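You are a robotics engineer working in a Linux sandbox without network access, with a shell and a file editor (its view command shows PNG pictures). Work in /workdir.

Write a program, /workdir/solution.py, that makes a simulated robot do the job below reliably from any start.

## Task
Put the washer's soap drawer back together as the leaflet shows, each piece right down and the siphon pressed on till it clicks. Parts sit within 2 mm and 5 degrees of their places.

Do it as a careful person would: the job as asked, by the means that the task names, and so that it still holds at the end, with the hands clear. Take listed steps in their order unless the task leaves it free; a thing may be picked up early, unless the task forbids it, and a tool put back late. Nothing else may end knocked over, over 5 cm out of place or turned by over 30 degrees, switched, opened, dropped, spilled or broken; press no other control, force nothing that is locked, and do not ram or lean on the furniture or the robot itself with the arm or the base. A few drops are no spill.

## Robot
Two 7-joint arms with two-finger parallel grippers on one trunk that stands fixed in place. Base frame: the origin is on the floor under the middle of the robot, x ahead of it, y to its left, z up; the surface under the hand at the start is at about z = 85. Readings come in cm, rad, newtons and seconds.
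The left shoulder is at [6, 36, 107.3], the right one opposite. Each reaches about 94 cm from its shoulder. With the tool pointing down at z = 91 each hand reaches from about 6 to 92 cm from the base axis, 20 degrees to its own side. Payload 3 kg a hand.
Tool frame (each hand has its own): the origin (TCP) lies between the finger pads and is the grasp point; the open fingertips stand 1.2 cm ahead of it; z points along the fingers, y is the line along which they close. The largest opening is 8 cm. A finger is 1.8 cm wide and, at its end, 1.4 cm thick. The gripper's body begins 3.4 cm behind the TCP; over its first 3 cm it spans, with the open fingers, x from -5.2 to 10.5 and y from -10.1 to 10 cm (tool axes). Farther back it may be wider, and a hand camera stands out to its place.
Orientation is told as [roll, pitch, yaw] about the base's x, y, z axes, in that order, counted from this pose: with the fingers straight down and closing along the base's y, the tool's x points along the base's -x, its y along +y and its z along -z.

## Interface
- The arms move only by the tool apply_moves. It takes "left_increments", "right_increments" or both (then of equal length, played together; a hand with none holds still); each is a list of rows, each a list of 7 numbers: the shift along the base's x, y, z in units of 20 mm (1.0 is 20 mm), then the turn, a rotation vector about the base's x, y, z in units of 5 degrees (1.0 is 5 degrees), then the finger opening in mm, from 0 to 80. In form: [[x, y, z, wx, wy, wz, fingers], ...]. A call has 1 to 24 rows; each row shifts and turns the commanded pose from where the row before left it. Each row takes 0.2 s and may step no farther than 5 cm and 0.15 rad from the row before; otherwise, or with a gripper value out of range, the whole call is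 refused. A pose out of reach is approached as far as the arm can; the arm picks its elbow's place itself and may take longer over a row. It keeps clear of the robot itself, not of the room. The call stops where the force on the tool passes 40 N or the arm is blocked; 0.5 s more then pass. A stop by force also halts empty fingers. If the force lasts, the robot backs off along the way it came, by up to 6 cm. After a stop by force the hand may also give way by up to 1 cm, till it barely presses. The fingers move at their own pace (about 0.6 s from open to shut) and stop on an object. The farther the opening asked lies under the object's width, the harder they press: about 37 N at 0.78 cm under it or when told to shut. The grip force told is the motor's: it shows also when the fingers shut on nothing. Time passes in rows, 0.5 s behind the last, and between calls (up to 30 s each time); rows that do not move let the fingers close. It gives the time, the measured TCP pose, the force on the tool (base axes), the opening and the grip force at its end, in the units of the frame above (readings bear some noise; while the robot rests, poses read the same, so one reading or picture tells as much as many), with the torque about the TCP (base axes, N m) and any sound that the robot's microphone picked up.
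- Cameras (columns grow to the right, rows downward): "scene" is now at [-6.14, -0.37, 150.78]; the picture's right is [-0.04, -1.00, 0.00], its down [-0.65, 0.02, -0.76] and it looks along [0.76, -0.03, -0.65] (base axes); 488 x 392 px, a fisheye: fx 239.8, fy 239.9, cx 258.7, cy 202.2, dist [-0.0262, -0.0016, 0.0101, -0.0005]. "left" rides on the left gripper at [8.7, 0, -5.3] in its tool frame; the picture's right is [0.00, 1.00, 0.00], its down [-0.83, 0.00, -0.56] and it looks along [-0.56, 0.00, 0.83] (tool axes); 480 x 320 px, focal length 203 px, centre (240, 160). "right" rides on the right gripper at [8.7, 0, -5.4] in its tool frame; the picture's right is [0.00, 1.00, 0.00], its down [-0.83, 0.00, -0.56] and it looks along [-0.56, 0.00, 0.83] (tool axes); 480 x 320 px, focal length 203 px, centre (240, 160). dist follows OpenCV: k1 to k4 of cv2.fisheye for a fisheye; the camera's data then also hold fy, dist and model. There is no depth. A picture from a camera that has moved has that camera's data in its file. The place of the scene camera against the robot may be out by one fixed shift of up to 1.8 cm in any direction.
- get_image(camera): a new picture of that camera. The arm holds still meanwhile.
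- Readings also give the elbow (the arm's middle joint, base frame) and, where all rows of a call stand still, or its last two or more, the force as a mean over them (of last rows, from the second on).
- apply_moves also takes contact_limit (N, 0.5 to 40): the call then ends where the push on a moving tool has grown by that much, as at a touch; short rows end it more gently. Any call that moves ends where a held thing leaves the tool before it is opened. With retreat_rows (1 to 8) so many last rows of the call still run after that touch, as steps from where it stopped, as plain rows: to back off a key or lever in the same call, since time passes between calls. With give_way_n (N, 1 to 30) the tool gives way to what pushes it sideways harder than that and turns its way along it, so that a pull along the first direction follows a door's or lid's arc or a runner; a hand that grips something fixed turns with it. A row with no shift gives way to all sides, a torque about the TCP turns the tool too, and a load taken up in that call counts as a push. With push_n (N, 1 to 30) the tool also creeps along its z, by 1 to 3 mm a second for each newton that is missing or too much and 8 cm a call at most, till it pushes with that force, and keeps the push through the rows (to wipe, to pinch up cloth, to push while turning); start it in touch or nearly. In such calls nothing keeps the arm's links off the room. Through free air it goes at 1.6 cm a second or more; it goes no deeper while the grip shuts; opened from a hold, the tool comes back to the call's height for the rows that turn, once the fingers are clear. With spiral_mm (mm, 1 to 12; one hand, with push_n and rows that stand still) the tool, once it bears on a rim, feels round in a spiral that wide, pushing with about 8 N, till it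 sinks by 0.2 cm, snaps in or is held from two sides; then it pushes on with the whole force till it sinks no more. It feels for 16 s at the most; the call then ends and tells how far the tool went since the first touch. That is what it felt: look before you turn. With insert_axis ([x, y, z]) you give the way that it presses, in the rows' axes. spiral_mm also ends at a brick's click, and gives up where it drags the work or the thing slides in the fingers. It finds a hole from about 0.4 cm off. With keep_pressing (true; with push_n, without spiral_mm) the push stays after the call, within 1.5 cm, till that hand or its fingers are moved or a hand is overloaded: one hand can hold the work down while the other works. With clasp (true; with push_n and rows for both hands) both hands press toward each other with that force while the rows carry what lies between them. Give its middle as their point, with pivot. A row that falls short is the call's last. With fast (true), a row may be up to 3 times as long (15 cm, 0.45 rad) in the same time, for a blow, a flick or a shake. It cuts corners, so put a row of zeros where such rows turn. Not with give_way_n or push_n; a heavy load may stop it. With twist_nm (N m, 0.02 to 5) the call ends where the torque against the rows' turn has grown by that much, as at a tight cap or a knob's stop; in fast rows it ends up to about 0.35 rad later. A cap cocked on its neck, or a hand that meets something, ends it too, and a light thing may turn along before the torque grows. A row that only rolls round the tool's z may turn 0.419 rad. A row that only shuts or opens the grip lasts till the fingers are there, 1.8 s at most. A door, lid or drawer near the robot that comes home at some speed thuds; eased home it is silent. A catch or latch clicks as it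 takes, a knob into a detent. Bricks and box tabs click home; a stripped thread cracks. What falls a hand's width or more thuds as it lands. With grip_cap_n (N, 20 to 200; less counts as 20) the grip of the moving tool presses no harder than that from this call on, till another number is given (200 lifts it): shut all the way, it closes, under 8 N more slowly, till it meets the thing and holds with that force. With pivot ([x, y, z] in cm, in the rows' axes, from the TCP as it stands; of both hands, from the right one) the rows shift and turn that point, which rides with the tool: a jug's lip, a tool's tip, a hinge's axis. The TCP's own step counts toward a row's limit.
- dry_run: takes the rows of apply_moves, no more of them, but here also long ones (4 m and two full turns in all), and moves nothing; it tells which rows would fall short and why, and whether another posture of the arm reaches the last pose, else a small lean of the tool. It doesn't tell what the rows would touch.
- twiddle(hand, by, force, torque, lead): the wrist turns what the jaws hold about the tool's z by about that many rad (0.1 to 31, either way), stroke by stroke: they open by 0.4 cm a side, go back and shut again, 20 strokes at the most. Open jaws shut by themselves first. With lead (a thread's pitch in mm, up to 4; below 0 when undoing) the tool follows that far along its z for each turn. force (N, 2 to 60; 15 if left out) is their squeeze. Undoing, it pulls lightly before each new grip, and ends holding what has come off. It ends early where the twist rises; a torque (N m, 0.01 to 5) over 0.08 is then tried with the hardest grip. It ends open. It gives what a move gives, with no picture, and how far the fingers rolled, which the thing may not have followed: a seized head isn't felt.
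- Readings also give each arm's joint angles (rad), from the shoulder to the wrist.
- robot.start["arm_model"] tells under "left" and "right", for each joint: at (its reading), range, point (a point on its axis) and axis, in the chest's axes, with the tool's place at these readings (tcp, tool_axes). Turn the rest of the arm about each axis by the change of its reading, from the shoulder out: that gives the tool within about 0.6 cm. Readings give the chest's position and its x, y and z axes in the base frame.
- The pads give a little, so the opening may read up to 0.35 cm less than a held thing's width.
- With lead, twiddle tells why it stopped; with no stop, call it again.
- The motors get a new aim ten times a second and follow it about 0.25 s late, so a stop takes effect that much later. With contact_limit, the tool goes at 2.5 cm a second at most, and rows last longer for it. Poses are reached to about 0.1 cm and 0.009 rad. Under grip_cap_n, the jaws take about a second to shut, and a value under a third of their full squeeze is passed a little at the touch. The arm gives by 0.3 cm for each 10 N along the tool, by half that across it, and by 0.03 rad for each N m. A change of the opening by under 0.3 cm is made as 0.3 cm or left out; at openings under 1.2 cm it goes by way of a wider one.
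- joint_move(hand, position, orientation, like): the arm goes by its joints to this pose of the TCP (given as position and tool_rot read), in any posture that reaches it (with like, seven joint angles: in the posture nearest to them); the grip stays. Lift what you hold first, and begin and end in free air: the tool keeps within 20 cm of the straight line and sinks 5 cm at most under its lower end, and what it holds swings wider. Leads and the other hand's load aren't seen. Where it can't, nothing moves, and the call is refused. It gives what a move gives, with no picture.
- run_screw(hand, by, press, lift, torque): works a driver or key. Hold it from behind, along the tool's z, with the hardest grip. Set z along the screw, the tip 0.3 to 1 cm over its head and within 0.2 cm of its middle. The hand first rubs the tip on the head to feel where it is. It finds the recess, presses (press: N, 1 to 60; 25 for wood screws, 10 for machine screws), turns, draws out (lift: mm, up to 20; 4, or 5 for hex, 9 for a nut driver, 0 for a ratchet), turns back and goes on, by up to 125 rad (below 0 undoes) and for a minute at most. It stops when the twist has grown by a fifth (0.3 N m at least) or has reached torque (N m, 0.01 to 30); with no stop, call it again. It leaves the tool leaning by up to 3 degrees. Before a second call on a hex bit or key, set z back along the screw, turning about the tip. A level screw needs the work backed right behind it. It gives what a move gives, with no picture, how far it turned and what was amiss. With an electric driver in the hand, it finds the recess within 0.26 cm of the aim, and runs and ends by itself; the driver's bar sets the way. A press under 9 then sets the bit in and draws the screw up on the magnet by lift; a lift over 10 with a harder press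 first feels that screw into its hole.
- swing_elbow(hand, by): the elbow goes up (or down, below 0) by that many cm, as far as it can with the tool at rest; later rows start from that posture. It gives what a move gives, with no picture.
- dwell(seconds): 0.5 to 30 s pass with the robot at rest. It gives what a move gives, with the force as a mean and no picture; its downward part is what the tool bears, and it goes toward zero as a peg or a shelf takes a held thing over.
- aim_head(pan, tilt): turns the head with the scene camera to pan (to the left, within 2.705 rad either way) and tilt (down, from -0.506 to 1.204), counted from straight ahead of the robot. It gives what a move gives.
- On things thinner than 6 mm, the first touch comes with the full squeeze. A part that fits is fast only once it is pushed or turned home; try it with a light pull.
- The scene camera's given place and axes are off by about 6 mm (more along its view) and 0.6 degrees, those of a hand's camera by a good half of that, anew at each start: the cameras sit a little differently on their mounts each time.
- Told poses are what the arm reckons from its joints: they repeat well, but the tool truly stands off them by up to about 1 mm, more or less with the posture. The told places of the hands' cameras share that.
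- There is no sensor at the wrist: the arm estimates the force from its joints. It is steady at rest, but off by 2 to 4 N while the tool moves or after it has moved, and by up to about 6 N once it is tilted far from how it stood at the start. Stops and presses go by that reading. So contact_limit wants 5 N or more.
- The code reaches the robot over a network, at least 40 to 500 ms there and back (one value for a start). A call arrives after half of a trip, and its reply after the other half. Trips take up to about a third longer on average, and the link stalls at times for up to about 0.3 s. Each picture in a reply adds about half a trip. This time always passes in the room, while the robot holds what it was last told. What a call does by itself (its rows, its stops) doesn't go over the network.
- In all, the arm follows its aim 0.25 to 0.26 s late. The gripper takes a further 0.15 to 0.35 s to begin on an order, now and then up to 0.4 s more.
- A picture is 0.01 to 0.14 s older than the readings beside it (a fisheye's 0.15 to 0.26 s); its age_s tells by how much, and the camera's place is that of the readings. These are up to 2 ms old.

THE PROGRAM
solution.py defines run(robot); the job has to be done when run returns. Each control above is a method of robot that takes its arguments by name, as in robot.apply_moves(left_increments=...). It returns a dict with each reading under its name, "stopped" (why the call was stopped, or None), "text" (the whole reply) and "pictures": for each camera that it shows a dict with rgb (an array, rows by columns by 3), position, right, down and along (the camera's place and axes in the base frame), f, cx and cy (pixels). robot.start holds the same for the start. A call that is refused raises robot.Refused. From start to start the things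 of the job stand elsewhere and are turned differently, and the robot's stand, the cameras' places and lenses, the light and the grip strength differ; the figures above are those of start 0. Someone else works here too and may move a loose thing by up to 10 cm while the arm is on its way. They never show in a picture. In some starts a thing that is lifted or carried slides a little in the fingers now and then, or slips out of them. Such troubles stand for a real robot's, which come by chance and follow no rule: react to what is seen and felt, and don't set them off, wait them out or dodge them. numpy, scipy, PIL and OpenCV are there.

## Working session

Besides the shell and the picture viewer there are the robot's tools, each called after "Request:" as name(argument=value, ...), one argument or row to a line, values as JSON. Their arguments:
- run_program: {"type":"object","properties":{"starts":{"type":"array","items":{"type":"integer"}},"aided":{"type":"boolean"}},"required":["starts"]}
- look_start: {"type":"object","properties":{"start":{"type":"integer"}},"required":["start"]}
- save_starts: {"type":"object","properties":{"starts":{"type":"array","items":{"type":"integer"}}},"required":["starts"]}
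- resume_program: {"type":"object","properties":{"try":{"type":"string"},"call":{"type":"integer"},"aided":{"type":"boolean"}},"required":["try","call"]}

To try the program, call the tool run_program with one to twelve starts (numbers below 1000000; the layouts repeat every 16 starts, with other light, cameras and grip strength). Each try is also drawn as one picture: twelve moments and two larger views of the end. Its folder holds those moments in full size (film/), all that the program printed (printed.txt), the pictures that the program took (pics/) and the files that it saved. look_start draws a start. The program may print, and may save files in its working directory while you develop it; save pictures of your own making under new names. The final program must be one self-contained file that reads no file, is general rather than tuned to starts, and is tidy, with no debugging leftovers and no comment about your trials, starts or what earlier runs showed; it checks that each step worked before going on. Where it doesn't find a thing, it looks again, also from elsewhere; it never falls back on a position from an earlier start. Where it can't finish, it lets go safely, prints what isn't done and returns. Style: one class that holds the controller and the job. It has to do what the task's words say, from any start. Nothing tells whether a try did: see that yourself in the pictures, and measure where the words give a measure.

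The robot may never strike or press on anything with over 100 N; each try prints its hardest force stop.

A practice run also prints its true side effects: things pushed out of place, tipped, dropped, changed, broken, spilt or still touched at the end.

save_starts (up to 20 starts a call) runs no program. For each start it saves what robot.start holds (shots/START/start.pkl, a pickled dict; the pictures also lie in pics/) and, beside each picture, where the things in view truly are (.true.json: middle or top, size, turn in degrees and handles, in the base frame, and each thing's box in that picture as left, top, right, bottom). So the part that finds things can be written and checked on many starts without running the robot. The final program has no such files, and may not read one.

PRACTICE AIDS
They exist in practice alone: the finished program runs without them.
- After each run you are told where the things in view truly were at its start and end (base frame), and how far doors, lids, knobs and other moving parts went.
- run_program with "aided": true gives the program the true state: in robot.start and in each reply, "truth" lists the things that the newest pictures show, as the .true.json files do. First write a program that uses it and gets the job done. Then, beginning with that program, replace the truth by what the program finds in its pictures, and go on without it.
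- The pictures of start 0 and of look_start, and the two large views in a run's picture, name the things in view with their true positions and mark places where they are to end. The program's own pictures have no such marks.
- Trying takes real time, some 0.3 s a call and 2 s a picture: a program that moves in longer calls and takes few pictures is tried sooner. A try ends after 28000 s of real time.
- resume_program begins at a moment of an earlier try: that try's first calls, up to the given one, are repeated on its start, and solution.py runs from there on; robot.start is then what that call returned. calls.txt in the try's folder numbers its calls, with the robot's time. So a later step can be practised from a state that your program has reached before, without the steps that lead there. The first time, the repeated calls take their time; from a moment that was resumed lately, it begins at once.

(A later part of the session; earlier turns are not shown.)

Request:
run_program(
  starts=[11001,11018,11035,11052,11069,11086,11103,11120],
)

```text
start 11001: the program ran to its end; ended at 631 s after 342 calls; force stops 0; side effects: none; picture: runs/053_start11001/film.png
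truly, at the start (base frame, cm): liquid gate middle [65.3, 16.5, 89.4], turned -90.0 degrees; drawer divider middle [73.8, 16.5, 89.4], turned -90.0 degrees; softener cover middle [80.6, -19.7, 87.2], turned 154.0 degrees; drawer front middle [66.5, 25.3, 89.6], turned -88.0 degrees; softener siphon middle [61.4, -20.3, 87.0], turned 110.0 degrees; soap drawer shell middle [70.5, -0.2, 88.6], turned -90.0 degrees; laundry brush middle [66.0, 38.0, 87.1], turned -80.0 degrees; drawer kit board middle [70.5, 1.0, 86.2], turned -90.0 degrees; button press lever middle [94.3, -15.1, 114.2], turned to -0.0 degrees (shut 0.0, open 45.0); button blank middle [66.0, -48.0, 85.9], turned -90.0 degrees; leaflet middle [86.7, 15.0, 99.7], turned -90.0 degrees; belt buckle middle [70.5, -49.0, 85.7], turned -90.0 degrees; press ram middle [95.0, -12.0, 99.8], slid to -0.0 (shut 0.0, open 5.2); button blank middle [66.0, -52.0, 85.9], turned -90.0 degrees; button tray middle [68.0, -52.0, 86.2], turned -90.0 degrees; ultrasonic timer middle [90.7, -36.5, 89.6], turned to 0.0 degrees (shut 0.0, open 270.0)
truly, at the end (base frame, cm): liquid gate middle [68.2, -3.8, 89.8], turned -90.0 degrees; drawer divider middle [73.6, -0.3, 89.8], turned -90.0 degrees; softener cover middle [73.5, -5.6, 91.7], turned -90.0 degrees; drawer front middle [70.5, 10.2, 89.8], turned -90.0 degrees; softener siphon middle [73.6, -7.5, 90.1], turned -152.0 degrees; laundry brush middle [66.0, 38.0, 87.1], turned -80.0 degrees; button blank middle [66.0, -48.0, 85.9], turned -90.0 degrees; laundry soap bar middle [66.0, 55.0, 86.7], turned -75.0 degrees; button blank middle [66.0, -52.0, 85.9], turned -90.0 degrees; button tray middle [68.0, -52.0, 86.2], turned -90.0 degrees; button blank middle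 [66.0, -56.0, 85.9], turned -90.0 degrees; belt buckle middle [70.5, -49.0, 85.7], turned -90.0 degrees; belt buckle middle [70.5, -55.0, 85.7], turned -90.0 degrees; ink pad middle [66.5, -68.0, 85.8], turned -90.0 degrees; plastic jug middle [68.0, 70.9, 91.3], turned 90.0 degrees
truly, parts that move: button press lever turns from 0 (shut) to 45 (open) degrees: -0 at the start, -0 to -0 on the way, -0 at the end; press ram slides from 0 (shut) to 52 (open) mm: -0 at the start, -0 to -0 on the way, -0 at the end; ultrasonic timer turns from 0 (shut) to 270 (open) degrees: 0 at the start, 0 to 0 on the way, 0 at the end; laundry scale tare button slides from 0 (shut) to 2 (open) mm: -0 at the start, -0 to -0 on the way, -0 at the end; till key 3 slides from 0 (shut) to 3 (open) mm: -0 at the start, -0 to -0 on the way, -0 at the end; sealer arm turns from -28 (shut) to 0 (open) degrees: -28 at the start, -28 to -28 on the way, -28 at the end; till key 4 slides from 0 (shut) to 3 (open) mm: -0 at the start, -0 to -0 on the way, -0 at the end; till key 7 slides from 0 (shut) to 3 (open) mm: -0 at the start, -0 to -0 on the way, -0 at the end
Setback: the cover is not to be made out between the fingers.
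The drawer is back together.

start 11018: the program ran to its end; ended at 740 s after 413 calls; force stops 0; side effects: none; picture: runs/053_start11018/film.png
truly, at the start (base frame, cm): liquid gate middle [60.3, 21.5, 89.4], turned -90.0 degrees; drawer divider middle [68.8, 21.5, 89.4], turned -90.0 degrees; softener cover middle [57.0, -16.8, 87.3], turned -136.0 degrees; drawer front middle [62.6, 26.0, 89.6], turned 78.0 degrees; softener siphon middle [67.6, -16.4, 87.0], turned -171.0 degrees; laundry brush middle [61.0, 43.0, 87.1], turned -80.0 degrees; leaflet middle [81.7, 20.0, 99.7], turned -90.0 degrees; soap drawer shell middle [65.5, 4.8, 88.6], turned -90.0 degrees; button press lever middle [89.3, -10.1, 114.2], turned to -0.0 degrees (shut 0.0, open 45.0); drawer kit board middle [65.5, 6.0, 86.2], turned -90.0 degrees; press ram middle [90.0, -7.0, 99.8], slid to -0.0 (shut 0.0, open 5.2)
truly, at the end (base frame, cm): liquid gate middle [63.1, 1.3, 89.8], turned -90.0 degrees; drawer divider middle [68.5, 4.8, 89.8], turned -90.0 degrees; softener cover middle [68.5, -0.3, 91.7], turned -90.0 degrees; drawer front middle [65.5, 15.3, 89.8], turned -90.0 degrees; softener siphon middle [68.5, -2.4, 90.1], turned 162.0 degrees; laundry brush middle [61.0, 43.0, 87.1], turned -80.0 degrees; button blank middle [61.0, -43.0, 85.9], turned -90.0 degrees; laundry soap bar middle [61.0, 60.0, 86.7], turned -75.0 degrees; button blank middle [61.0, -47.0, 85.9], turned -90.0 degrees; button tray middle [63.0, -47.0, 86.2], turned -90.0 degrees; button blank middle [61.0, -51.0, 85.9], turned -90.0 degrees; belt buckle middle [65.5, -44.0, 85.7], turned -90.0 degrees; belt buckle middle [65.5, -50.0, 85.7], turned -90.0 degrees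; ink pad middle [61.5, -63.0, 85.8], turned -90.0 degrees; plastic jug middle [63.0, 75.9, 91.3], turned 90.0 degrees; ultrasonic timer middle [85.7, -31.5, 89.6], turned to 0.0 degrees (shut 0.0, open 270.0)
truly, parts that move: button press lever turns from 0 (shut) to 45 (open) degrees: -0 at the start, -0 to -0 on the way, -0 at the end; press ram slides from 0 (shut) to 52 (open) mm: -0 at the start, -0 to -0 on the way, -0 at the end; laundry scale tare button slides from 0 (shut) to 2 (open) mm: -0 at the start, -0 to -0 on the way, -0 at the end; ultrasonic timer turns from 0 (shut) to 270 (open) degrees: 0 at the start, 0 to 0 on the way, 0 at the end; till key 2 slides from 0 (shut) to 3 (open) mm: -0 at the start, -0 to -0 on the way, -0 at the end; sealer arm turns from -28 (shut) to 0 (open) degrees: -28 at the start, -28 to -28 on the way, -28 at the end
Setback: the siphon has slipped out of the fingers.
Setback: the cover has slipped out of the fingers.
Setback: the left hand was stopped: out of reach.
The drawer is back together.

start 11035: the program ran to its end; ended at 811 s after 354 calls; force stops 0; side effects: none; picture: runs/053_start11035/film.png
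truly, at the start (base frame, cm): liquid gate middle [55.3, 16.5, 89.4], turned -90.0 degrees; drawer divider middle [63.8, 16.5, 89.4], turned -90.0 degrees; softener cover middle [54.7, -17.4, 87.3], turned 178.0 degrees; drawer front middle [60.7, 21.8, 89.6], turned -73.0 degrees; softener siphon middle [61.7, -25.1, 87.0], turned -149.0 degrees; leaflet middle [76.7, 15.0, 99.7], turned -90.0 degrees; button press lever middle [84.3, -15.1, 114.2], turned to -0.0 degrees (shut 0.0, open 45.0); laundry brush middle [56.0, 38.0, 87.1], turned -80.0 degrees; soap drawer shell middle [60.5, -0.2, 88.6], turned -90.0 degrees; drawer kit board middle [60.5, 1.0, 86.2], turned -90.0 degrees; button blank middle [56.0, -48.0, 85.9], turned -90.0 degrees; belt buckle middle [60.5, -49.0, 85.7], turned -90.0 degrees; press ram middle [85.0, -12.0, 99.8], slid to -0.0 (shut 0.0, open 5.2); button blank middle [56.0, -52.0, 85.9], turned -90.0 degrees; button tray middle [58.0, -52.0, 86.2], turned -90.0 degrees; ultrasonic timer middle [80.7, -36.5, 89.6], turned to 0.0 degrees (shut 0.0, open 270.0)
truly, at the end (base frame, cm): liquid gate middle [58.4, -3.7, 89.8], turned -89.0 degrees; drawer divider middle [63.6, -0.1, 89.8], turned -89.0 degrees; softener cover middle [63.7, -5.3, 91.7], turned -89.0 degrees; drawer front middle [60.5, 10.3, 89.8], turned -89.0 degrees; softener siphon middle [63.7, -7.4, 90.1], turned -83.0 degrees; laundry brush middle [56.0, 38.0, 87.1], turned -80.0 degrees; button blank middle [56.0, -48.0, 85.9], turned -90.0 degrees; laundry soap bar middle [56.0, 55.0, 86.7], turned -75.0 degrees; button blank middle [56.0, -52.0, 85.9], turned -90.0 degrees; button tray middle [58.0, -52.0, 86.2], turned -90.0 degrees; button blank middle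 [56.0, -56.0, 85.9], turned -90.0 degrees; belt buckle middle [60.5, -49.0, 85.7], turned -90.0 degrees; belt buckle middle [60.5, -55.0, 85.7], turned -90.0 degrees; ink pad middle [56.5, -68.0, 85.8], turned -90.0 degrees; plastic jug middle [58.0, 70.9, 91.3], turned 90.0 degrees; ultrasonic timer middle [80.7, -36.5, 89.6], turned to 0.0 degrees (shut 0.0, open 270.0)
truly, parts that move: button press lever turns from 0 (shut) to 45 (open) degrees: -0 at the start, -0 to -0 on the way, -0 at the end; press ram slides from 0 (shut) to 52 (open) mm: -0 at the start, -0 to -0 on the way, -0 at the end; ultrasonic timer turns from 0 (shut) to 270 (open) degrees: 0 at the start, 0 to 0 on the way, 0 at the end; laundry scale tare button slides from 0 (shut) to 2 (open) mm: -0 at the start, -0 to -0 on the way, -0 at the end; sealer arm turns from -28 (shut) to 0 (open) degrees: -28 at the start, -28 to -28 on the way, -28 at the end; till key 2 slides from 0 (shut) to 3 (open) mm: -0 at the start, -0 to -0 on the way, -0 at the end; till key 4 slides from 0 (shut) to 3 (open) mm: -0 at the start, -0 to -0 on the way, -0 at the end; till key 1 slides from 0 (shut) to 3 (open) mm: -0 at the start, -0 to -0 on the way, -0 at the end
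Setback: the siphon has slipped out of the fingers.
Setback: the siphon has slid, and the hands would meet.
The drawer is back together.

start 11052: the program ran to its end; ended at 1261 s after 677 calls; force stops 0; side effects: none; picture: runs/053_start11052/film.png
truly, at the start (base frame, cm): liquid gate middle [60.3, 11.5, 89.4], turned -90.0 degrees; drawer divider middle [68.8, 11.5, 89.4], turned -90.0 degrees; softener cover middle [62.3, -30.1, 87.3], turned 41.0 degrees; drawer front middle [65.4, 8.4, 89.6], turned -94.0 degrees; softener siphon middle [71.5, -18.6, 87.0], turned -130.0 degrees; leaflet middle [81.7, 10.0, 99.7], turned -90.0 degrees; laundry brush middle [61.0, 33.0, 87.1], turned -80.0 degrees; print key middle [91.0, 37.0, 95.7], slid to -0.0 (shut 0.0, open 0.3); laundry soap bar middle [61.0, 50.0, 86.7], turned -75.0 degrees; soap drawer shell middle [65.5, -5.2, 88.6], turned -90.0 degrees; drawer kit board middle [65.5, -4.0, 86.2], turned -90.0 degrees; button press lever middle [89.3, -20.1, 114.2], turned to -0.0 degrees (shut 0.0, open 45.0)
truly, at the end (base frame, cm): liquid gate middle [63.2, -8.8, 89.8], turned -90.0 degrees; drawer divider middle [68.5, -5.2, 89.8], turned -90.0 degrees; softener cover middle [68.5, -10.4, 91.7], turned -90.0 degrees; drawer front middle [65.5, 5.2, 89.8], turned -90.0 degrees; softener siphon middle [68.5, -12.4, 90.1], turned -142.0 degrees; laundry brush middle [61.0, 33.0, 87.1], turned -80.0 degrees; button blank middle [61.0, -53.0, 85.9], turned -90.0 degrees; laundry soap bar middle [61.0, 50.0, 86.7], turned -75.0 degrees; button blank middle [61.0, -57.0, 85.9], turned -90.0 degrees; button tray middle [63.0, -57.0, 86.2], turned -90.0 degrees; button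 blank middle [61.0, -61.0, 85.9], turned -90.0 degrees; belt buckle middle [65.5, -54.0, 85.7], turned -90.0 degrees; belt buckle middle [65.5, -60.0, 85.7], turned -90.0 degrees; ink pad middle [61.5, -73.0, 85.8], turned -90.0 degrees; plastic jug middle [63.0, 65.9, 91.3], turned 90.0 degrees; ultrasonic timer middle [85.7, -41.5, 89.6], turned to 0.0 degrees (shut 0.0, open 270.0)
truly, parts that move: print key slides from 0 (shut) to 3 (open) mm: -0 at the start, -0 to -0 on the way, -0 at the end; button press lever turns from 0 (shut) to 45 (open) degrees: -0 at the start, -0 to -0 on the way, -0 at the end; laundry scale tare button slides from 0 (shut) to 2 (open) mm: -0 at the start, -0 to -0 on the way, -0 at the end; press ram slides from 0 (shut) to 52 (open) mm: -0 at the start, -0 to -0 on the way, -0 at the end; ultrasonic timer turns from 0 (shut) to 270 (open) degrees: 0 at the start, 0 to 0 on the way, 0 at the end; sealer arm turns from -28 (shut) to 0 (open) degrees: -28 at the start, -28 to -28 on the way, -28 at the end
Setback: the siphon has slipped out of the fingers.
Setback: the siphon has slipped out of the fingers.
Setback: the siphon has slipped out of the fingers.
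Setback: the siphon has slipped out of the fingers.
Setback: the cover has slipped out of the fingers.
Setback: the cover has slid in the fingers.
The drawer is back together.

start 11069: the program ran to its end; ended at 597 s after 320 calls; force stops 0; side effects: none; picture: runs/053_start11069/film.png
truly, at the start (base frame, cm): liquid gate middle [60.3, 11.5, 89.4], turned -90.0 degrees; drawer divider middle [68.8, 11.5, 89.4], turned -90.0 degrees; softener cover middle [58.2, -26.2, 87.3], turned 95.0 degrees; drawer front middle [69.3, 23.4, 89.6], turned 6.0 degrees; softener siphon middle [74.6, -14.2, 87.0], turned -18.0 degrees; laundry brush middle [61.0, 33.0, 87.1], turned -80.0 degrees; button press lever middle [89.3, -20.1, 114.2], turned to -0.0 degrees (shut 0.0, open 45.0); laundry soap bar middle [61.0, 50.0, 86.7], turned -75.0 degrees; press ram middle [90.0, -17.0, 99.8], slid to -0.0 (shut 0.0, open 5.2); leaflet middle [81.7, 10.0, 99.7], turned -90.0 degrees; soap drawer shell middle [65.5, -5.2, 88.6], turned -90.0 degrees; print key middle [91.0, 37.0, 95.7], slid to -0.0 (shut 0.0, open 0.3); printer switch middle [91.3, 43.0, 96.5], turned to -0.0 degrees (shut 0.0, open 50.0); drawer kit board middle [65.5, -4.0, 86.2], turned -90.0 degrees; laundry scale tare button middle [78.7, 54.6, 88.1], slid to -0.0 (shut 0.0, open 0.2); ultrasonic timer middle [85.7, -41.5, 89.6], turned to 0.0 degrees (shut 0.0, open 270.0)
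truly, at the end (base frame, cm): liquid gate middle [63.3, -8.8, 89.8], turned -90.0 degrees; drawer divider middle [68.6, -5.2, 89.8], turned -90.0 degrees; softener cover middle [68.6, -10.4, 91.7], turned -90.0 degrees; drawer front middle [65.6, 5.2, 89.8], turned -90.0 degrees; softener siphon middle [68.6, -12.5, 90.1], turned -160.0 degrees; laundry brush middle [61.0, 33.0, 87.1], turned -80.0 degrees; button blank middle [61.0, -53.0, 85.9], turned -90.0 degrees; button blank middle [61.0, -57.0, 85.9], turned -90.0 degrees; laundry soap bar middle [61.0, 50.0, 86.7], turned -75.0 degrees; button tray middle [63.0, -57.0, 86.2], turned -90.0 degrees; button blank middle [61.0, -61.0, 85.9], turned -90.0 degrees; belt buckle middle [65.5, -54.0, 85.7], turned -90.0 degrees; belt buckle middle [65.5, -60.0, 85.7], turned -90.0 degrees; ink pad middle [61.5, -73.0, 85.8], turned -90.0 degrees; plastic jug middle [63.0, 65.9, 91.3], turned 90.0 degrees; ultrasonic timer middle [85.7, -41.5, 89.6], turned to 0.0 degrees (shut 0.0, open 270.0)
truly, parts that move: button press lever turns from 0 (shut) to 45 (open) degrees: -0 at the start, -0 to -0 on the way, -0 at the end; press ram slides from 0 (shut) to 52 (open) mm: -0 at the start, -0 to -0 on the way, -0 at the end; print key slides from 0 (shut) to 3 (open) mm: -0 at the start, -0 to -0 on the way, -0 at the end; printer switch turns from 0 (shut) to 50 (open) degrees: -0 at the start, -0 to -0 on the way, -0 at the end; laundry scale tare button slides from 0 (shut) to 2 (open) mm: -0 at the start, -0 to -0 on the way, -0 at the end; ultrasonic timer turns from 0 (shut) to 270 (open) degrees: 0 at the start, 0 to 0 on the way, 0 at the end; sealer arm turns from -28 (shut) to 0 (open) degrees: -28 at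 the start, -28 to -28 on the way, -28 at the end
The drawer is back together.

start 11086: the program ran to its end; ended at 632 s after 321 calls; force stops 0; side effects: none; picture: runs/053_start11086/film.png
truly, at the start (base frame, cm): liquid gate middle [65.3, 11.5, 89.4], turned -90.0 degrees; drawer divider middle [73.8, 11.5, 89.4], turned -90.0 degrees; softener cover middle [62.9, -24.4, 87.3], turned -111.0 degrees; drawer front middle [63.7, 18.2, 89.6], turned 115.0 degrees; softener siphon middle [79.3, -26.2, 87.0], turned 3.0 degrees; laundry brush middle [66.0, 33.0, 87.1], turned -80.0 degrees; leaflet middle [86.7, 10.0, 99.7], turned -90.0 degrees; soap drawer shell middle [70.5, -5.2, 88.6], turned -90.0 degrees; drawer kit board middle [70.5, -4.0, 86.2], turned -90.0 degrees; laundry soap bar middle [66.0, 50.0, 86.7], turned -75.0 degrees; button blank middle [66.0, -53.0, 85.9], turned -90.0 degrees
truly, at the end (base frame, cm): liquid gate middle [68.2, -8.8, 89.8], turned -90.0 degrees; drawer divider middle [73.5, -5.2, 89.8], turned -90.0 degrees; softener cover middle [73.6, -10.3, 91.7], turned -90.0 degrees; drawer front middle [70.4, 5.3, 89.8], turned -90.0 degrees; softener siphon middle [73.5, -12.4, 90.1], turned 152.0 degrees; laundry brush middle [66.0, 33.0, 87.1], turned -80.0 degrees; button blank middle [66.0, -53.0, 85.9], turned -90.0 degrees; laundry soap bar middle [66.0, 50.0, 86.7], turned -75.0 degrees; button blank middle [66.0, -57.0, 85.9], turned -90.0 degrees; button tray middle [68.0, -57.0, 86.2], turned -90.0 degrees; button blank middle [66.0, -61.0, 85.9], turned -90.0 degrees; belt buckle middle [70.5, -54.0, 85.7], turned -90.0 degrees; belt buckle middle [70.5, -60.0, 85.7], turned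 -90.0 degrees; ink pad middle [66.5, -73.0, 85.8], turned -90.0 degrees; plastic jug middle [68.0, 65.9, 91.3], turned 90.0 degrees
truly, parts that move: laundry scale tare button slides from 0 (shut) to 2 (open) mm: -0 at the start, -0 to -0 on the way, -0 at the end; button press lever turns from 0 (shut) to 45 (open) degrees: -0 at the start, -0 to -0 on the way, -0 at the end; press ram slides from 0 (shut) to 52 (open) mm: -0 at the start, -0 to -0 on the way, -0 at the end; ultrasonic timer turns from 0 (shut) to 270 (open) degrees: 0 at the start, 0 to 0 on the way, 0 at the end; sealer arm turns from -28 (shut) to 0 (open) degrees: -28 at the start, -28 to -28 on the way, -28 at the end; printer switch turns from 0 (shut) to 50 (open) degrees: -0 at the start, -0 to -0 on the way, -0 at the end
The drawer is back together.

start 11103: the program ran to its end; ended at 769 s after 432 calls; force stops 0; side effects: none; picture: runs/053_start11103/film.png
truly, at the start (base frame, cm): liquid gate middle [60.3, 16.5, 89.4], turned -90.0 degrees; drawer divider middle [68.8, 16.5, 89.4], turned -90.0 degrees; softener cover middle [70.3, -27.7, 87.2], turned -16.0 degrees; drawer front middle [61.4, 19.5, 89.6], turned 92.0 degrees; softener siphon middle [60.9, -15.2, 87.0], turned 130.0 degrees; button press lever middle [89.3, -15.1, 114.2], turned to -0.0 degrees (shut 0.0, open 45.0); leaflet middle [81.7, 15.0, 99.7], turned -90.0 degrees; laundry brush middle [61.0, 38.0, 87.1], turned -80.0 degrees; soap drawer shell middle [65.5, -0.2, 88.6], turned -90.0 degrees; press ram middle [90.0, -12.0, 99.8], slid to -0.0 (shut 0.0, open 5.2); drawer kit board middle [65.5, 1.0, 86.2], turned -90.0 degrees; ultrasonic timer middle [85.7, -36.5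, 89.6], turned to 0.0 degrees (shut 0.0, open 270.0); button blank middle [61.0, -48.0, 85.9], turned -90.0 degrees; belt buckle middle [65.5, -49.0, 85.7], turned -90.0 degrees; button blank middle [61.0, -52.0, 85.9], turned -90.0 degrees; button tray middle [63.0, -52.0, 86.2], turned -90.0 degrees
truly, at the end (base frame, cm): liquid gate middle [63.2, -3.6, 89.8], turned -89.0 degrees; drawer divider middle [68.5, -0.1, 89.8], turned -89.0 degrees; softener cover middle [68.5, -5.4, 91.7], turned -90.0 degrees; drawer front middle [65.4, 10.4, 89.8], turned -90.0 degrees; softener siphon middle [68.5, -7.3, 90.1], turned 40.0 degrees; laundry brush middle [61.0, 38.0, 87.1], turned -80.0 degrees; button blank middle [61.0, -48.0, 85.9], turned -90.0 degrees; laundry soap bar middle [61.0, 55.0, 86.7], turned -75.0 degrees; button blank middle [61.0, -52.0, 85.9], turned -90.0 degrees; button tray middle [63.0, -52.0, 86.2], turned -90.0 degrees; button blank middle [61.0, -56.0, 85.9], turned -90.0 degrees; belt buckle middle [65.5, -49.0, 85.7], turned -90.0 degrees; belt buckle middle [65.5, -55.0, 85.7], turned -90.0 degrees; ink pad middle [61.5, -68.0, 85.8], turned -90.0 degrees; plastic jug middle [63.0, 70.9, 91.3], turned 90.0 degrees; ultrasonic timer middle [85.7, -36.5, 89.6], turned to 0.0 degrees (shut 0.0, open 270.0)
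truly, parts that move: button press lever turns from 0 (shut) to 45 (open) degrees: -0 at the start, -0 to -0 on the way, -0 at the end; press ram slides from 0 (shut) to 52 (open) mm: -0 at the start, -0 to -0 on the way, -0 at the end; ultrasonic timer turns from 0 (shut) to 270 (open) degrees: 0 at the start, 0 to 0 on the way, 0 at the end; laundry scale tare button slides from 0 (shut) to 2 (open) mm: -0 at the start, -0 to -0 on the way, -0 at the end; sealer arm turns from -28 (shut) to 0 (open) degrees: -28 at the start, -28 to -28 on the way, -28 at the end
Setback: the siphon has slipped out of the fingers.
Setback: the siphon has slipped out of the fingers.
The drawer is back together.

start 11120: the program ran to its end; ended at 638 s after 375 calls; force stops 0; side effects: none; picture: runs/053_start11120/film.png
truly, at the start (base frame, cm): liquid gate middle [50.3, 11.5, 89.4], turned -90.0 degrees; drawer divider middle [58.8, 11.5, 89.4], turned -90.0 degrees; softener cover middle [66.2, -31.9, 86.8], turned 20.0 degrees; drawer front middle [49.9, 19.7, 89.6], turned 135.0 degrees; softener siphon middle [53.3, -25.0, 87.0], turned 168.0 degrees; button press lever middle [79.3, -20.1, 114.2], turned to -0.0 degrees (shut 0.0, open 45.0); leaflet middle [71.7, 10.0, 99.7], turned -90.0 degrees; press ram middle [80.0, -17.0, 99.8], slid to -0.0 (shut 0.0, open 5.2); laundry brush middle [51.0, 33.0, 87.1], turned -80.0 degrees; soap drawer shell middle [55.5, -5.2, 88.6], turned -90.0 degrees; drawer kit board middle [55.5, -4.0, 86.2], turned -90.0 degrees; ultrasonic timer middle [75.7, -41.5, 89.6], turned to 0.0 degrees (shut 0.0, open 270.0); button blank middle [51.0, -53.0, 85.9], turned -90.0 degrees; belt buckle middle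 [55.5, -54.0, 85.7], turned -90.0 degrees; laundry soap bar middle [51.0, 50.0, 86.7], turned -75.0 degrees; button blank middle [51.0, -57.0, 85.9], turned -90.0 degrees
truly, at the end (base frame, cm): liquid gate middle [53.1, -8.7, 89.8], turned -90.0 degrees; drawer divider middle [58.5, -5.3, 89.8], turned -90.0 degrees; softener cover middle [58.5, -10.6, 91.7], turned -90.0 degrees; drawer front middle [55.5, 5.2, 89.8], turned -90.0 degrees; softener siphon middle [58.5, -12.5, 90.1], turned -178.0 degrees; laundry brush middle [51.0, 33.0, 87.1], turned -80.0 degrees; button blank middle [51.0, -53.0, 85.9], turned -90.0 degrees; button blank middle [51.0, -57.0, 85.9], turned -90.0 degrees; laundry soap bar middle [51.0, 50.0, 86.7], turned -75.0 degrees; button tray middle [53.0, -57.0, 86.2], turned -90.0 degrees; button blank middle [51.0, -61.0, 85.9], turned -90.0 degrees; belt buckle middle [55.5, -54.0, 85.7], turned -90.0 degrees; belt buckle middle [55.5, -60.0, 85.7], turned -90.0 degrees; ink pad middle [51.5, -73.0, 85.8], turned -90.0 degrees; plastic jug middle [53.0, 65.9, 91.3], turned 90.0 degrees; ultrasonic timer middle [75.7, -41.5, 89.6], turned to 0.0 degrees (shut 0.0, open 270.0)
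truly, parts that move: button press lever turns from 0 (shut) to 45 (open) degrees: -0 at the start, -0 to -0 on the way, -0 at the end; press ram slides from 0 (shut) to 52 (open) mm: -0 at the start, -0 to -0 on the way, -0 at the end; ultrasonic timer turns from 0 (shut) to 270 (open) degrees: 0 at the start, 0 to 0 on the way, 0 at the end; laundry scale tare button slides from 0 (shut) to 2 (open) mm: -0 at the start, -0 to -0 on the way, -0 at the end; sealer arm turns from -28 (shut) to 0 (open) degrees: -28 at the start, -28 to -28 on the way, -28 at the end; till key 1 slides from 0 (shut) to 3 (open) mm: -0 at the start, -0 to -0 on the way, -0 at the end
Setback: the right hand was stopped: out of reach.
Setback: it found no way there; nothing moved.
Setback: it found no way there; nothing moved.
The drawer is back together.
```

Request:
run_program(
  starts=[11137,11154,11171,11188,11205,11222,11239,11256],
)

```text
start 11137: the program ran to its end; ended at 670 s after 359 calls; force stops 0; side effects: none; picture: runs/054_start11137/film.png
truly, at the start (base frame, cm): liquid gate middle [75.3, 21.5, 89.4], turned -90.0 degrees; drawer divider middle [83.8, 21.5, 89.4], turned -90.0 degrees; softener cover middle [75.2, -11.9, 87.3], turned -46.0 degrees; drawer front middle [81.3, 28.7, 89.6], turned -49.0 degrees; softener siphon middle [81.5, -20.8, 87.0], turned 6.0 degrees; laundry brush middle [76.0, 43.0, 87.1], turned -80.0 degrees; soap drawer shell middle [80.5, 4.8, 88.6], turned -90.0 degrees; button blank middle [76.0, -43.0, 85.9], turned -90.0 degrees; drawer kit board middle [80.5, 6.0, 86.2], turned -90.0 degrees; belt buckle middle [80.5, -44.0, 85.7], turned -90.0 degrees; button blank middle [76.0, -47.0, 85.9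], turned -90.0 degrees; button press lever middle [104.3, -10.1, 114.2], turned to -0.0 degrees (shut 0.0, open 45.0); leaflet middle [96.7, 20.0, 99.7], turned -90.0 degrees; button tray middle [78.0, -47.0, 86.2], turned -90.0 degrees; button blank middle [76.0, -51.0, 85.9], turned -90.0 degrees
truly, at the end (base frame, cm): liquid gate middle [78.2, 1.2, 89.8], turned -90.0 degrees; drawer divider middle [83.6, 4.8, 89.8], turned -89.0 degrees; softener cover middle [83.5, -0.4, 91.7], turned -90.0 degrees; drawer front middle [80.5, 15.3, 89.8], turned -90.0 degrees; softener siphon middle [83.5, -2.5, 90.1], turned 165.0 degrees; laundry brush middle [76.0, 43.0, 87.1], turned -80.0 degrees; button blank middle [76.0, -43.0, 85.9], turned -90.0 degrees; laundry soap bar middle [76.0, 60.0, 86.7], turned -75.0 degrees; button blank middle [76.0, -47.0, 85.9], turned -90.0 degrees; button blank middle [76.0, -51.0, 85.9], turned -90.0 degrees; button tray middle [78.0, -47.0, 86.2], turned -90.0 degrees; belt buckle middle [80.5, -44.0, 85.7], turned -90.0 degrees; belt buckle middle [80.5, -50.0, 85.7], turned -90.0 degrees; ink pad middle [76.5, -63.0, 85.8], turned -90.0 degrees; plastic jug middle [78.0, 75.9, 91.3], turned 90.0 degrees
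truly, parts that move: button press lever turns from 0 (shut) to 45 (open) degrees: -0 at the start, -0 to -0 on the way, -0 at the end; press ram slides from 0 (shut) to 52 (open) mm: -0 at the start, -0 to -0 on the way, -0 at the end; ultrasonic timer turns from 0 (shut) to 270 (open) degrees: 0 at the start, 0 to 0 on the way, 0 at the end; sealer arm turns from -28 (shut) to 0 (open) degrees: -28 at the start, -28 to -28 on the way, -28 at the end; printer switch turns from 0 (shut) to 50 (open) degrees: -0 at the start, -0 to -0 on the way, -0 at the end
The drawer is back together.

start 11154: the program ran to its end; ended at 541 s after 310 calls; force stops 0; side effects: none; picture: runs/054_start11154/film.png
truly, at the start (base frame, cm): liquid gate middle [65.3, 21.5, 89.4], turned -90.0 degrees; drawer divider middle [73.8, 21.5, 89.4], turned -90.0 degrees; softener cover middle [64.1, -22.9, 87.2], turned -51.0 degrees; drawer front middle [72.5, 28.9, 89.6], turned -56.0 degrees; softener siphon middle [78.9, -4.5, 87.0], turned 86.0 degrees; laundry brush middle [66.0, 43.0, 87.1], turned -80.0 degrees; soap drawer shell middle [70.5, 4.8, 88.6], turned -90.0 degrees; button press lever middle [94.3, -10.1, 114.2], turned to -0.0 degrees (shut 0.0, open 45.0); drawer kit board middle [70.5, 6.0, 86.2], turned -90.0 degrees
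truly, at the end (base frame, cm): liquid gate middle [68.3, 1.3, 89.8], turned -89.0 degrees; drawer divider middle [73.6, 4.8, 89.8], turned -89.0 degrees; softener cover middle [73.6, -0.3, 91.7], turned -89.0 degrees; drawer front middle [70.5, 15.2, 89.8], turned -89.0 degrees; softener siphon middle [73.6, -2.4, 90.1], turned -168.0 degrees; laundry brush middle [66.0, 43.0, 87.1], turned -80.0 degrees; button blank middle [66.0, -43.0, 85.9], turned -90.0 degrees; laundry soap bar middle [66.0, 60.0, 86.7], turned -75.0 degrees; button blank middle [66.0, -47.0, 85.9], turned -90.0 degrees; button tray middle [68.0, -47.0, 86.2], turned -90.0 degrees; button blank middle [66.0, -51.0, 85.9], turned -90.0 degrees; belt buckle middle [70.5, -44.0, 85.7], turned -90.0 degrees; belt buckle middle [70.5, -50.0, 85.7], turned -90.0 degrees; ink pad middle [66.5, -63.0, 85.8], turned -90.0 degrees; plastic jug middle [68.0, 75.9, 91.3], turned 90.0 degrees; paid stamp middle [66.0, -73.0, 88.9], turned -90.0 degrees
truly, parts that move: button press lever turns from 0 (shut) to 45 (open) degrees: -0 at the start, -0 to -0 on the way, -0 at the end; press ram slides from 0 (shut) to 52 (open) mm: -0 at the start, -0 to -0 on the way, -0 at the end; ultrasonic timer turns from 0 (shut) to 270 (open) degrees: 0 at the start, 0 to 0 on the way, 0 at the end; till key 3 slides from 0 (shut) to 3 (open) mm: -0 at the start, -0 to -0 on the way, -0 at the end; sealer arm turns from -28 (shut) to 0 (open) degrees: -28 at the start, -28 to -28 on the way, -28 at the end; printer switch turns from 0 (shut) to 50 (open) degrees: -0 at the start, -0 to -0 on the way, -0 at the end; laundry scale tare button slides from 0 (shut) to 2 (open) mm: -0 at the start, -0 to -0 on the way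, -0 at the end
The drawer is back together.

start 11171: the program ran to its end; ended at 1947 s after 885 calls; force stops 1, the hardest at 40 N; side effects: none; picture: runs/054_start11171/film.png
truly, at the start (base frame, cm): liquid gate middle [65.3, 11.5, 89.4], turned -90.0 degrees; drawer divider middle [73.8, 11.5, 89.4], turned -90.0 degrees; softener cover middle [63.3, -31.2, 87.4], turned 46.0 degrees; drawer front middle [62.3, 20.7, 89.6], turned -68.0 degrees; softener siphon middle [87.3, -27.5, 85.9], turned -11.0 degrees; laundry brush middle [66.0, 33.0, 87.1], turned -80.0 degrees; soap drawer shell middle [70.5, -5.2, 88.6], turned -90.0 degrees; button press lever middle [94.3, -20.1, 114.2], turned to -0.0 degrees (shut 0.0, open 45.0); button blank middle [66.0, -53.0, 85.9], turned -90.0 degrees; drawer kit board middle [70.5, -4.0, 86.2], turned -90.0 degrees; belt buckle middle [70.5, -54.0, 85.7], turned -90.0 degrees; button blank middle [66.0, -57.0, 85.9], turned -90.0 degrees; laundry soap bar middle [66.0, 50.0, 86.7], turned -75.0 degrees; press ram middle [95.0, -17.0, 99.8], slid to -0.0 (shut 0.0, open 5.2); button tray middle [68.0, -57.0, 86.2], turned -90.0 degrees; leaflet middle [86.7, 10.0, 99.7], turned -90.0 degrees
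truly, at the end (base frame, cm): liquid gate middle [68.1, -8.7, 89.8], turned -90.0 degrees; drawer divider middle [73.5, -5.2, 89.8], turned -90.0 degrees; softener cover middle [73.5, -10.3, 91.7], turned -90.0 degrees; drawer front middle [70.5, 5.3, 89.8], turned -90.0 degrees; softener siphon middle [73.4, -12.4, 90.1], turned 151.0 degrees; laundry brush middle [66.0, 33.0, 87.1], turned -80.0 degrees; button blank middle [66.0, -53.0, 85.9], turned -90.0 degrees; laundry soap bar middle [66.0, 50.0, 86.7], turned -75.0 degrees; button blank middle [66.0, -57.0, 85.9], turned -90.0 degrees; button tray middle [68.0, -57.0, 86.2], turned -90.0 degrees; button blank middle [66.0, -61.0, 85.9], turned -90.0 degrees; belt buckle middle [70.5, -54.0, 85.7], turned -90.0 degrees; belt buckle middle [70.5, -60.0, 85.7], turned -90.0 degrees; ink pad middle [66.5, -73.0, 85.8], turned -90.0 degrees; plastic jug middle [68.0, 65.9, 91.3], turned 90.0 degrees
truly, parts that move: button press lever turns from 0 (shut) to 45 (open) degrees: -0 at the start, -0 to -0 on the way, -0 at the end; press ram slides from 0 (shut) to 52 (open) mm: -0 at the start, -0 to -0 on the way, -0 at the end; ultrasonic timer turns from 0 (shut) to 270 (open) degrees: 0 at the start, 0 to 0 on the way, 0 at the end; laundry scale tare button slides from 0 (shut) to 2 (open) mm: -0 at the start, -0 to -0 on the way, -0 at the end; sealer arm turns from -28 (shut) to 0 (open) degrees: -28 at the start, -28 to -28 on the way, -28 at the end; printer switch turns from 0 (shut) to 50 (open) degrees: -0 at the start, -0 to -0 on the way, -0 at the end; till drawer slides from 0 (shut) to 140 (open) mm: 0 at the start, 0 to 0 on the way, 0 at the end; till key 1 slides from 0 (shut) to 3 (open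) mm: -0 at the start, -0 to -0 on the way, -0 at the end
Setback: the gate has slipped out of the fingers.
Setback: the fingers missed the siphon.
Setback: the fingers missed the siphon.
Setback: the fingers missed the siphon.
Setback: the siphon has slid in the fingers.
Setback: the siphon has slid in the fingers.
Setback: the siphon has slipped out of the fingers.
The drawer is back together.

start 11188: the program ran to its end; ended at 579 s after 309 calls; force stops 0; side effects: none; picture: runs/054_start11188/film.png
truly, at the start (base frame, cm): liquid gate middle [60.3, 6.5, 89.4], turned -90.0 degrees; drawer divider middle [68.8, 6.5, 89.4], turned -90.0 degrees; softener cover middle [64.8, -35.1, 87.3], turned -104.0 degrees; drawer front middle [54.7, 10.0, 89.4], turned -86.0 degrees; softener siphon middle [73.6, -24.4, 87.0], turned 134.0 degrees; laundry brush middle [61.0, 28.0, 87.1], turned -80.0 degrees; leaflet middle [81.7, 5.0, 99.7], turned -90.0 degrees; button press lever middle [89.3, -25.1, 114.2], turned to -0.0 degrees (shut 0.0, open 45.0); soap drawer shell middle [65.5, -10.2, 88.6], turned -90.0 degrees; drawer kit board middle [65.5, -9.0, 86.2], turned -90.0 degrees; press ram middle [90.0, -22.0, 99.8], slid to -0.0 (shut 0.0, open 5.2); print key middle [91.0, 32.0, 95.7], slid to -0.0 (shut 0.0, open 0.3); laundry soap bar middle [61.0, 45.0, 86.7], turned -75.0 degrees
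truly, at the end (base frame, cm): liquid gate middle [63.3, -13.7, 89.8], turned -89.0 degrees; drawer divider middle [68.6, -10.1, 89.8], turned -89.0 degrees; softener cover middle [68.7, -15.4, 91.7], turned -89.0 degrees; drawer front middle [65.5, 0.3, 89.8], turned -89.0 degrees; softener siphon middle [68.6, -17.3, 90.1], turned 168.0 degrees; laundry brush middle [61.0, 28.0, 87.1], turned -80.0 degrees; button blank middle [61.0, -58.0, 85.9], turned -90.0 degrees; laundry soap bar middle [61.0, 45.0, 86.7], turned -75.0 degrees; button blank middle [61.0, -62.0, 85.9], turned -90.0 degrees; button tray middle [63.0, -62.0, 86.2], turned -90.0 degrees; button blank middle [61.0, -66.0, 85.9], turned -90.0 degrees; belt buckle middle [65.5, -59.0, 85.7], turned -90.0 degrees; belt buckle middle [65.5, -65.0, 85.7], turned -90.0 degrees; ink pad middle [61.5, -78.0, 85.8], turned -90.0 degrees; plastic jug middle [63.0, 60.9, 91.3], turned 90.0 degrees; ultrasonic timer middle [85.7, -46.5, 89.6], turned to 0.0 degrees (shut 0.0, open 270.0)
truly, parts that move: button press lever turns from 0 (shut) to 45 (open) degrees: -0 at the start, -0 to -0 on the way, -0 at the end; press ram slides from 0 (shut) to 52 (open) mm: -0 at the start, -0 to -0 on the way, -0 at the end; print key slides from 0 (shut) to 3 (open) mm: -0 at the start, -0 to -0 on the way, -0 at the end; laundry scale tare button slides from 0 (shut) to 2 (open) mm: -0 at the start, -0 to -0 on the way, -0 at the end; ultrasonic timer turns from 0 (shut) to 270 (open) degrees: 0 at the start, 0 to 0 on the way, 0 at the end; sealer arm turns from -28 (shut) to 0 (open) degrees: -28 at the start, -28 to -28 on the way, -28 at the end; printer switch turns from 0 (shut) to 50 (open) degrees: -0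 at the start, -0 to -0 on the way, -0 at the end
The drawer is back together.

start 11205: the program ran to its end; ended at 591 s after 325 calls; force stops 0; side effects: none; picture: runs/054_start11205/film.png
truly, at the start (base frame, cm): liquid gate middle [60.3, 21.5, 89.4], turned -90.0 degrees; drawer divider middle [68.8, 21.5, 89.4], turned -90.0 degrees; softener cover middle [64.3, -22.2, 87.3], turned -75.0 degrees; drawer front middle [60.0, 28.4, 89.6], turned -104.0 degrees; softener siphon middle [67.7, -9.4, 87.0], turned 64.0 degrees; button press lever middle [89.3, -10.1, 114.2], turned to -0.0 degrees (shut 0.0, open 45.0); laundry brush middle [61.0, 43.0, 87.1], turned -80.0 degrees; press ram middle [90.0, -7.0, 99.8], slid to -0.0 (shut 0.0, open 5.2); soap drawer shell middle [65.5, 4.8, 88.6], turned -90.0 degrees; ultrasonic timer middle [85.7, -31.5, 89.6], turned to 0.0 degrees (shut 0.0, open 270.0); drawer kit board middle [65.5, 6.0, 86.2], turned -90.0 degrees; laundry soap bar middle [61.0, 60.0, 86.7], turned -75.0 degrees; button blank middle [61.0, -43.0, 85.9], turned -90.0 degrees; leaflet middle [81.7, 20.0, 99.7], turned -90.0 degrees; belt buckle middle [65.5, -44.0, 85.7], turned -90.0 degrees; button blank middle [61.0, -47.0, 85.9], turned -90.0 degrees
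truly, at the end (base frame, cm): liquid gate middle [63.2, 1.2, 89.8], turned -90.0 degrees; drawer divider middle [68.5, 4.7, 89.8], turned -90.0 degrees; softener cover middle [68.5, -0.3, 91.7], turned -90.0 degrees; drawer front middle [65.4, 15.3, 89.8], turned -90.0 degrees; softener siphon middle [68.5, -2.4, 90.1], turned 179.0 degrees; laundry brush middle [61.0, 43.0, 87.1], turned -80.0 degrees; button blank middle [61.0, -43.0, 85.9], turned -90.0 degrees; laundry soap bar middle [61.0, 60.0, 86.7], turned -75.0 degrees; button blank middle [61.0, -47.0, 85.9], turned -90.0 degrees; button tray middle [63.0, -47.0, 86.2], turned -90.0 degrees; button blank middle [61.0, -51.0, 85.9], turned -90.0 degrees; belt buckle middle [65.5, -44.0, 85.7], turned -90.0 degrees; belt buckle middle [65.5, -50.0, 85.7], turned -90.0 degrees; ink pad middle [61.5, -63.0, 85.8], turned -90.0 degrees; plastic jug middle [63.0, 75.9, 91.3], turned 90.0 degrees; ultrasonic timer middle [85.7, -31.5, 89.6], turned to 0.0 degrees (shut 0.0, open 270.0)
truly, parts that move: button press lever turns from 0 (shut) to 45 (open) degrees: -0 at the start, -0 to -0 on the way, -0 at the end; press ram slides from 0 (shut) to 52 (open) mm: -0 at the start, -0 to -0 on the way, -0 at the end; ultrasonic timer turns from 0 (shut) to 270 (open) degrees: 0 at the start, 0 to 0 on the way, 0 at the end; laundry scale tare button slides from 0 (shut) to 2 (open) mm: -0 at the start, -0 to -0 on the way, -0 at the end; sealer arm turns from -28 (shut) to 0 (open) degrees: -28 at the start, -28 to -28 on the way, -28 at the end; print key slides from 0 (shut) to 3 (open) mm: -0 at the start, -0 to -0 on the way, -0 at the end
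Setback: not where it was: cover.
The drawer is back together.

start 11222: the program ran to its end; ended at 1137 s after 566 calls; force stops 0; side effects: none; picture: runs/054_start11222/film.png
truly, at the start (base frame, cm): liquid gate middle [65.3, 11.5, 89.4], turned -90.0 degrees; drawer divider middle [73.8, 11.5, 89.4], turned -90.0 degrees; softener cover middle [68.2, -31.3, 87.3], turned -23.0 degrees; drawer front middle [75.7, 21.7, 89.6], turned 170.0 degrees; softener siphon middle [85.5, -17.4, 85.9], turned -129.0 degrees; laundry brush middle [66.0, 33.0, 87.1], turned -80.0 degrees; leaflet middle [86.7, 10.0, 99.7], turned -90.0 degrees; soap drawer shell middle [70.5, -5.2, 88.6], turned -90.0 degrees; drawer kit board middle [70.5, -4.0, 86.2], turned -90.0 degrees; laundry soap bar middle [66.0, 50.0, 86.7], turned -75.0 degrees; button blank middle [66.0, -53.0, 85.9], turned -90.0 degrees; button press lever middle [94.3, -20.1, 114.2], turned to -0.0 degrees (shut 0.0, open 45.0)
truly, at the end (base frame, cm): liquid gate middle [68.2, -8.8, 89.8], turned -90.0 degrees; drawer divider middle [73.6, -5.3, 89.8], turned -90.0 degrees; softener cover middle [73.6, -10.6, 91.7], turned -90.0 degrees; drawer front middle [70.6, 5.2, 89.8], turned -90.0 degrees; softener siphon middle [73.6, -12.5, 90.1], turned 106.0 degrees; laundry brush middle [66.0, 33.0, 87.1], turned -80.0 degrees; button blank middle [66.0, -53.0, 85.9], turned -90.0 degrees; laundry soap bar middle [66.0, 50.0, 86.7], turned -75.0 degrees; button blank middle [66.0, -57.0, 85.9], turned -90.0 degrees; button tray middle [68.0, -57.0, 86.2], turned -90.0 degrees; button blank middle [66.0, -61.0, 85.9], turned -90.0 degrees; belt buckle middle [70.5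, -54.0, 85.7], turned -90.0 degrees; belt buckle middle [70.5, -60.0, 85.7], turned -90.0 degrees; ink pad middle [66.5, -73.0, 85.8], turned -90.0 degrees; plastic jug middle [68.0, 65.9, 91.3], turned 90.0 degrees
truly, parts that move: button press lever turns from 0 (shut) to 45 (open) degrees: -0 at the start, -0 to -0 on the way, -0 at the end; laundry scale tare button slides from 0 (shut) to 2 (open) mm: -0 at the start, -0 to -0 on the way, -0 at the end; press ram slides from 0 (shut) to 52 (open) mm: -0 at the start, -0 to -0 on the way, -0 at the end; ultrasonic timer turns from 0 (shut) to 270 (open) degrees: 0 at the start, 0 to 0 on the way, 0 at the end; sealer arm turns from -28 (shut) to 0 (open) degrees: -28 at the start, -28 to -28 on the way, -28 at the end; printer switch turns from 0 (shut) to 50 (open) degrees: -0 at the start, -0 to -0 on the way, -0 at the end; till drawer slides from 0 (shut) to 140 (open) mm: 0 at the start, 0 to 0 on the way, 0 at the end; sealer heat dial turns from 0 (shut) to 240 (open) degrees: 0 at the start, 0 to 0 on the way, 0 at the end
The drawer is back together.

start 11239: the program ran to its end; ended at 617 s after 348 calls; force stops 0; side effects: none; picture: runs/054_start11239/film.png
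truly, at the start (base frame, cm): liquid gate middle [65.3, 16.5, 89.4], turned -90.0 degrees; drawer divider middle [73.8, 16.5, 89.4], turned -90.0 degrees; softener cover middle [72.5, -20.5, 87.3], turned 12.0 degrees; drawer front middle [64.1, 23.8, 89.6], turned 124.0 degrees; softener siphon middle [82.1, -19.3, 86.4], turned 116.0 degrees; laundry brush middle [66.0, 38.0, 87.1], turned -80.0 degrees; leaflet middle [86.7, 15.0, 99.7], turned -90.0 degrees; soap drawer shell middle [70.5, -0.2, 88.6], turned -90.0 degrees; laundry soap bar middle [66.0, 55.0, 86.7], turned -75.0 degrees; drawer kit board middle [70.5, 1.0, 86.2], turned -90.0 degrees
truly, at the end (base frame, cm): liquid gate middle [68.3, -3.4, 89.8], turned -89.0 degrees; drawer divider middle [73.6, 0.1, 89.8], turned -89.0 degrees; softener cover middle [73.5, -5.1, 91.7], turned -89.0 degrees; drawer front middle [70.5, 10.6, 89.8], turned -89.0 degrees; softener siphon middle [73.6, -7.1, 90.1], turned 141.0 degrees; laundry brush middle [66.0, 38.0, 87.1], turned -80.0 degrees; button blank middle [66.0, -48.0, 85.9], turned -90.0 degrees; laundry soap bar middle [66.0, 55.0, 86.7], turned -75.0 degrees; button blank middle [66.0, -52.0, 85.9], turned -90.0 degrees; button tray middle [68.0, -52.0, 86.2], turned -90.0 degrees; button blank middle [66.0, -56.0, 85.9], turned -90.0 degrees; belt buckle middle [70.5, -49.0, 85.7], turned -90.0 degrees; belt buckle middle [70.5, -55.0, 85.7], turned -90.0 degrees; ink pad middle [66.5, -68.0, 85.8], turned -90.0 degrees; plastic jug middle [68.0, 70.9, 91.3], turned 90.0 degrees
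truly, parts that move: laundry scale tare button slides from 0 (shut) to 2 (open) mm: -0 at the start, -0 to -0 on the way, -0 at the end; button press lever turns from 0 (shut) to 45 (open) degrees: -0 at the start, -0 to -0 on the way, -0 at the end; press ram slides from 0 (shut) to 52 (open) mm: -0 at the start, -0 to -0 on the way, -0 at the end; ultrasonic timer turns from 0 (shut) to 270 (open) degrees: 0 at the start, 0 to 0 on the way, 0 at the end; till key 2 slides from 0 (shut) to 3 (open) mm: -0 at the start, -0 to -0 on the way, -0 at the end; sealer arm turns from -28 (shut) to 0 (open) degrees: -28 at the start, -28 to -28 on the way, -28 at the end; till drawer slides from 0 (shut) to 140 (open) mm: 0 at the start, 0 to 0 on the way, 0 at the end
The drawer is back together.

start 11256: the program ran to its end; ended at 731 s after 400 calls; force stops 0; side effects: none; picture: runs/054_start11256/film.png
truly, at the start (base frame, cm): liquid gate middle [65.3, 21.5, 89.4], turned -90.0 degrees; drawer divider middle [73.8, 21.5, 89.4], turned -90.0 degrees; softener cover middle [62.9, -12.3, 87.3], turned -108.0 degrees; drawer front middle [70.0, 29.0, 89.6], turned -64.0 degrees; softener siphon middle [79.5, -10.2, 87.0], turned 102.0 degrees; laundry brush middle [66.0, 43.0, 87.1], turned -80.0 degrees; button press lever middle [94.3, -10.1, 114.2], turned to -0.0 degrees (shut 0.0, open 45.0); leaflet middle [86.7, 20.0, 99.7], turned -90.0 degrees; soap drawer shell middle [70.5, 4.8, 88.6], turned -90.0 degrees; drawer kit board middle [70.5, 6.0, 86.2], turned -90.0 degrees; press ram middle [95.0, -7.0, 99.8], slid to -0.0 (shut 0.0, open 5.2); laundry soap bar middle [66.0, 60.0, 86.7], turned -75.0 degrees; button blank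 middle [66.0, -43.0, 85.9], turned -90.0 degrees; ultrasonic timer middle [90.7, -31.5, 89.6], turned to 0.0 degrees (shut 0.0, open 270.0)
truly, at the end (base frame, cm): liquid gate middle [68.4, 1.3, 89.8], turned -90.0 degrees; drawer divider middle [73.6, 4.8, 89.8], turned -90.0 degrees; softener cover middle [73.6, -0.3, 91.7], turned -90.0 degrees; drawer front middle [70.8, 15.4, 89.8], turned -90.0 degrees; softener siphon middle [73.7, -2.4, 90.1], turned -180.0 degrees; laundry brush middle [66.0, 43.0, 87.1], turned -80.0 degrees; button blank middle [66.0, -43.0, 85.9], turned -90.0 degrees; laundry soap bar middle [66.0, 60.0, 86.7], turned -75.0 degrees; button blank middle [66.0, -47.0, 85.9], turned -90.0 degrees; button tray middle [68.0, -47.0, 86.2], turned -90.0 degrees; button blank middle [66.0, -51.0, 85.9], turned -90.0 degrees; belt buckle middle [70.5, -44.0, 85.7], turned -90.0 degrees; belt buckle middle [70.5, -50.0, 85.7], turned -90.0 degrees; ink pad middle [66.5, -63.0, 85.8], turned -90.0 degrees; plastic jug middle [68.0, 75.9, 91.3], turned 90.0 degrees
truly, parts that move: button press lever turns from 0 (shut) to 45 (open) degrees: -0 at the start, -0 to -0 on the way, -0 at the end; press ram slides from 0 (shut) to 52 (open) mm: -0 at the start, -0 to -0 on the way, -0 at the end; ultrasonic timer turns from 0 (shut) to 270 (open) degrees: 0 at the start, 0 to 0 on the way, 0 at the end; laundry scale tare button slides from 0 (shut) to 2 (open) mm: -0 at the start, -0 to -0 on the way, -0 at the end; till key 2 slides from 0 (shut) to 3 (open) mm: -0 at the start, -0 to -0 on the way, -0 at the end; sealer arm turns from -28 (shut) to 0 (open) degrees: -28 at the start, -28 to -28 on the way, -28 at the end; printer switch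 turns from 0 (shut) to 50 (open) degrees: -0 at the start, -0 to -0 on the way, -0 at the end
Setback: the fingers missed the cover.
Setback: the front has not gone home.
The drawer is back together.
```

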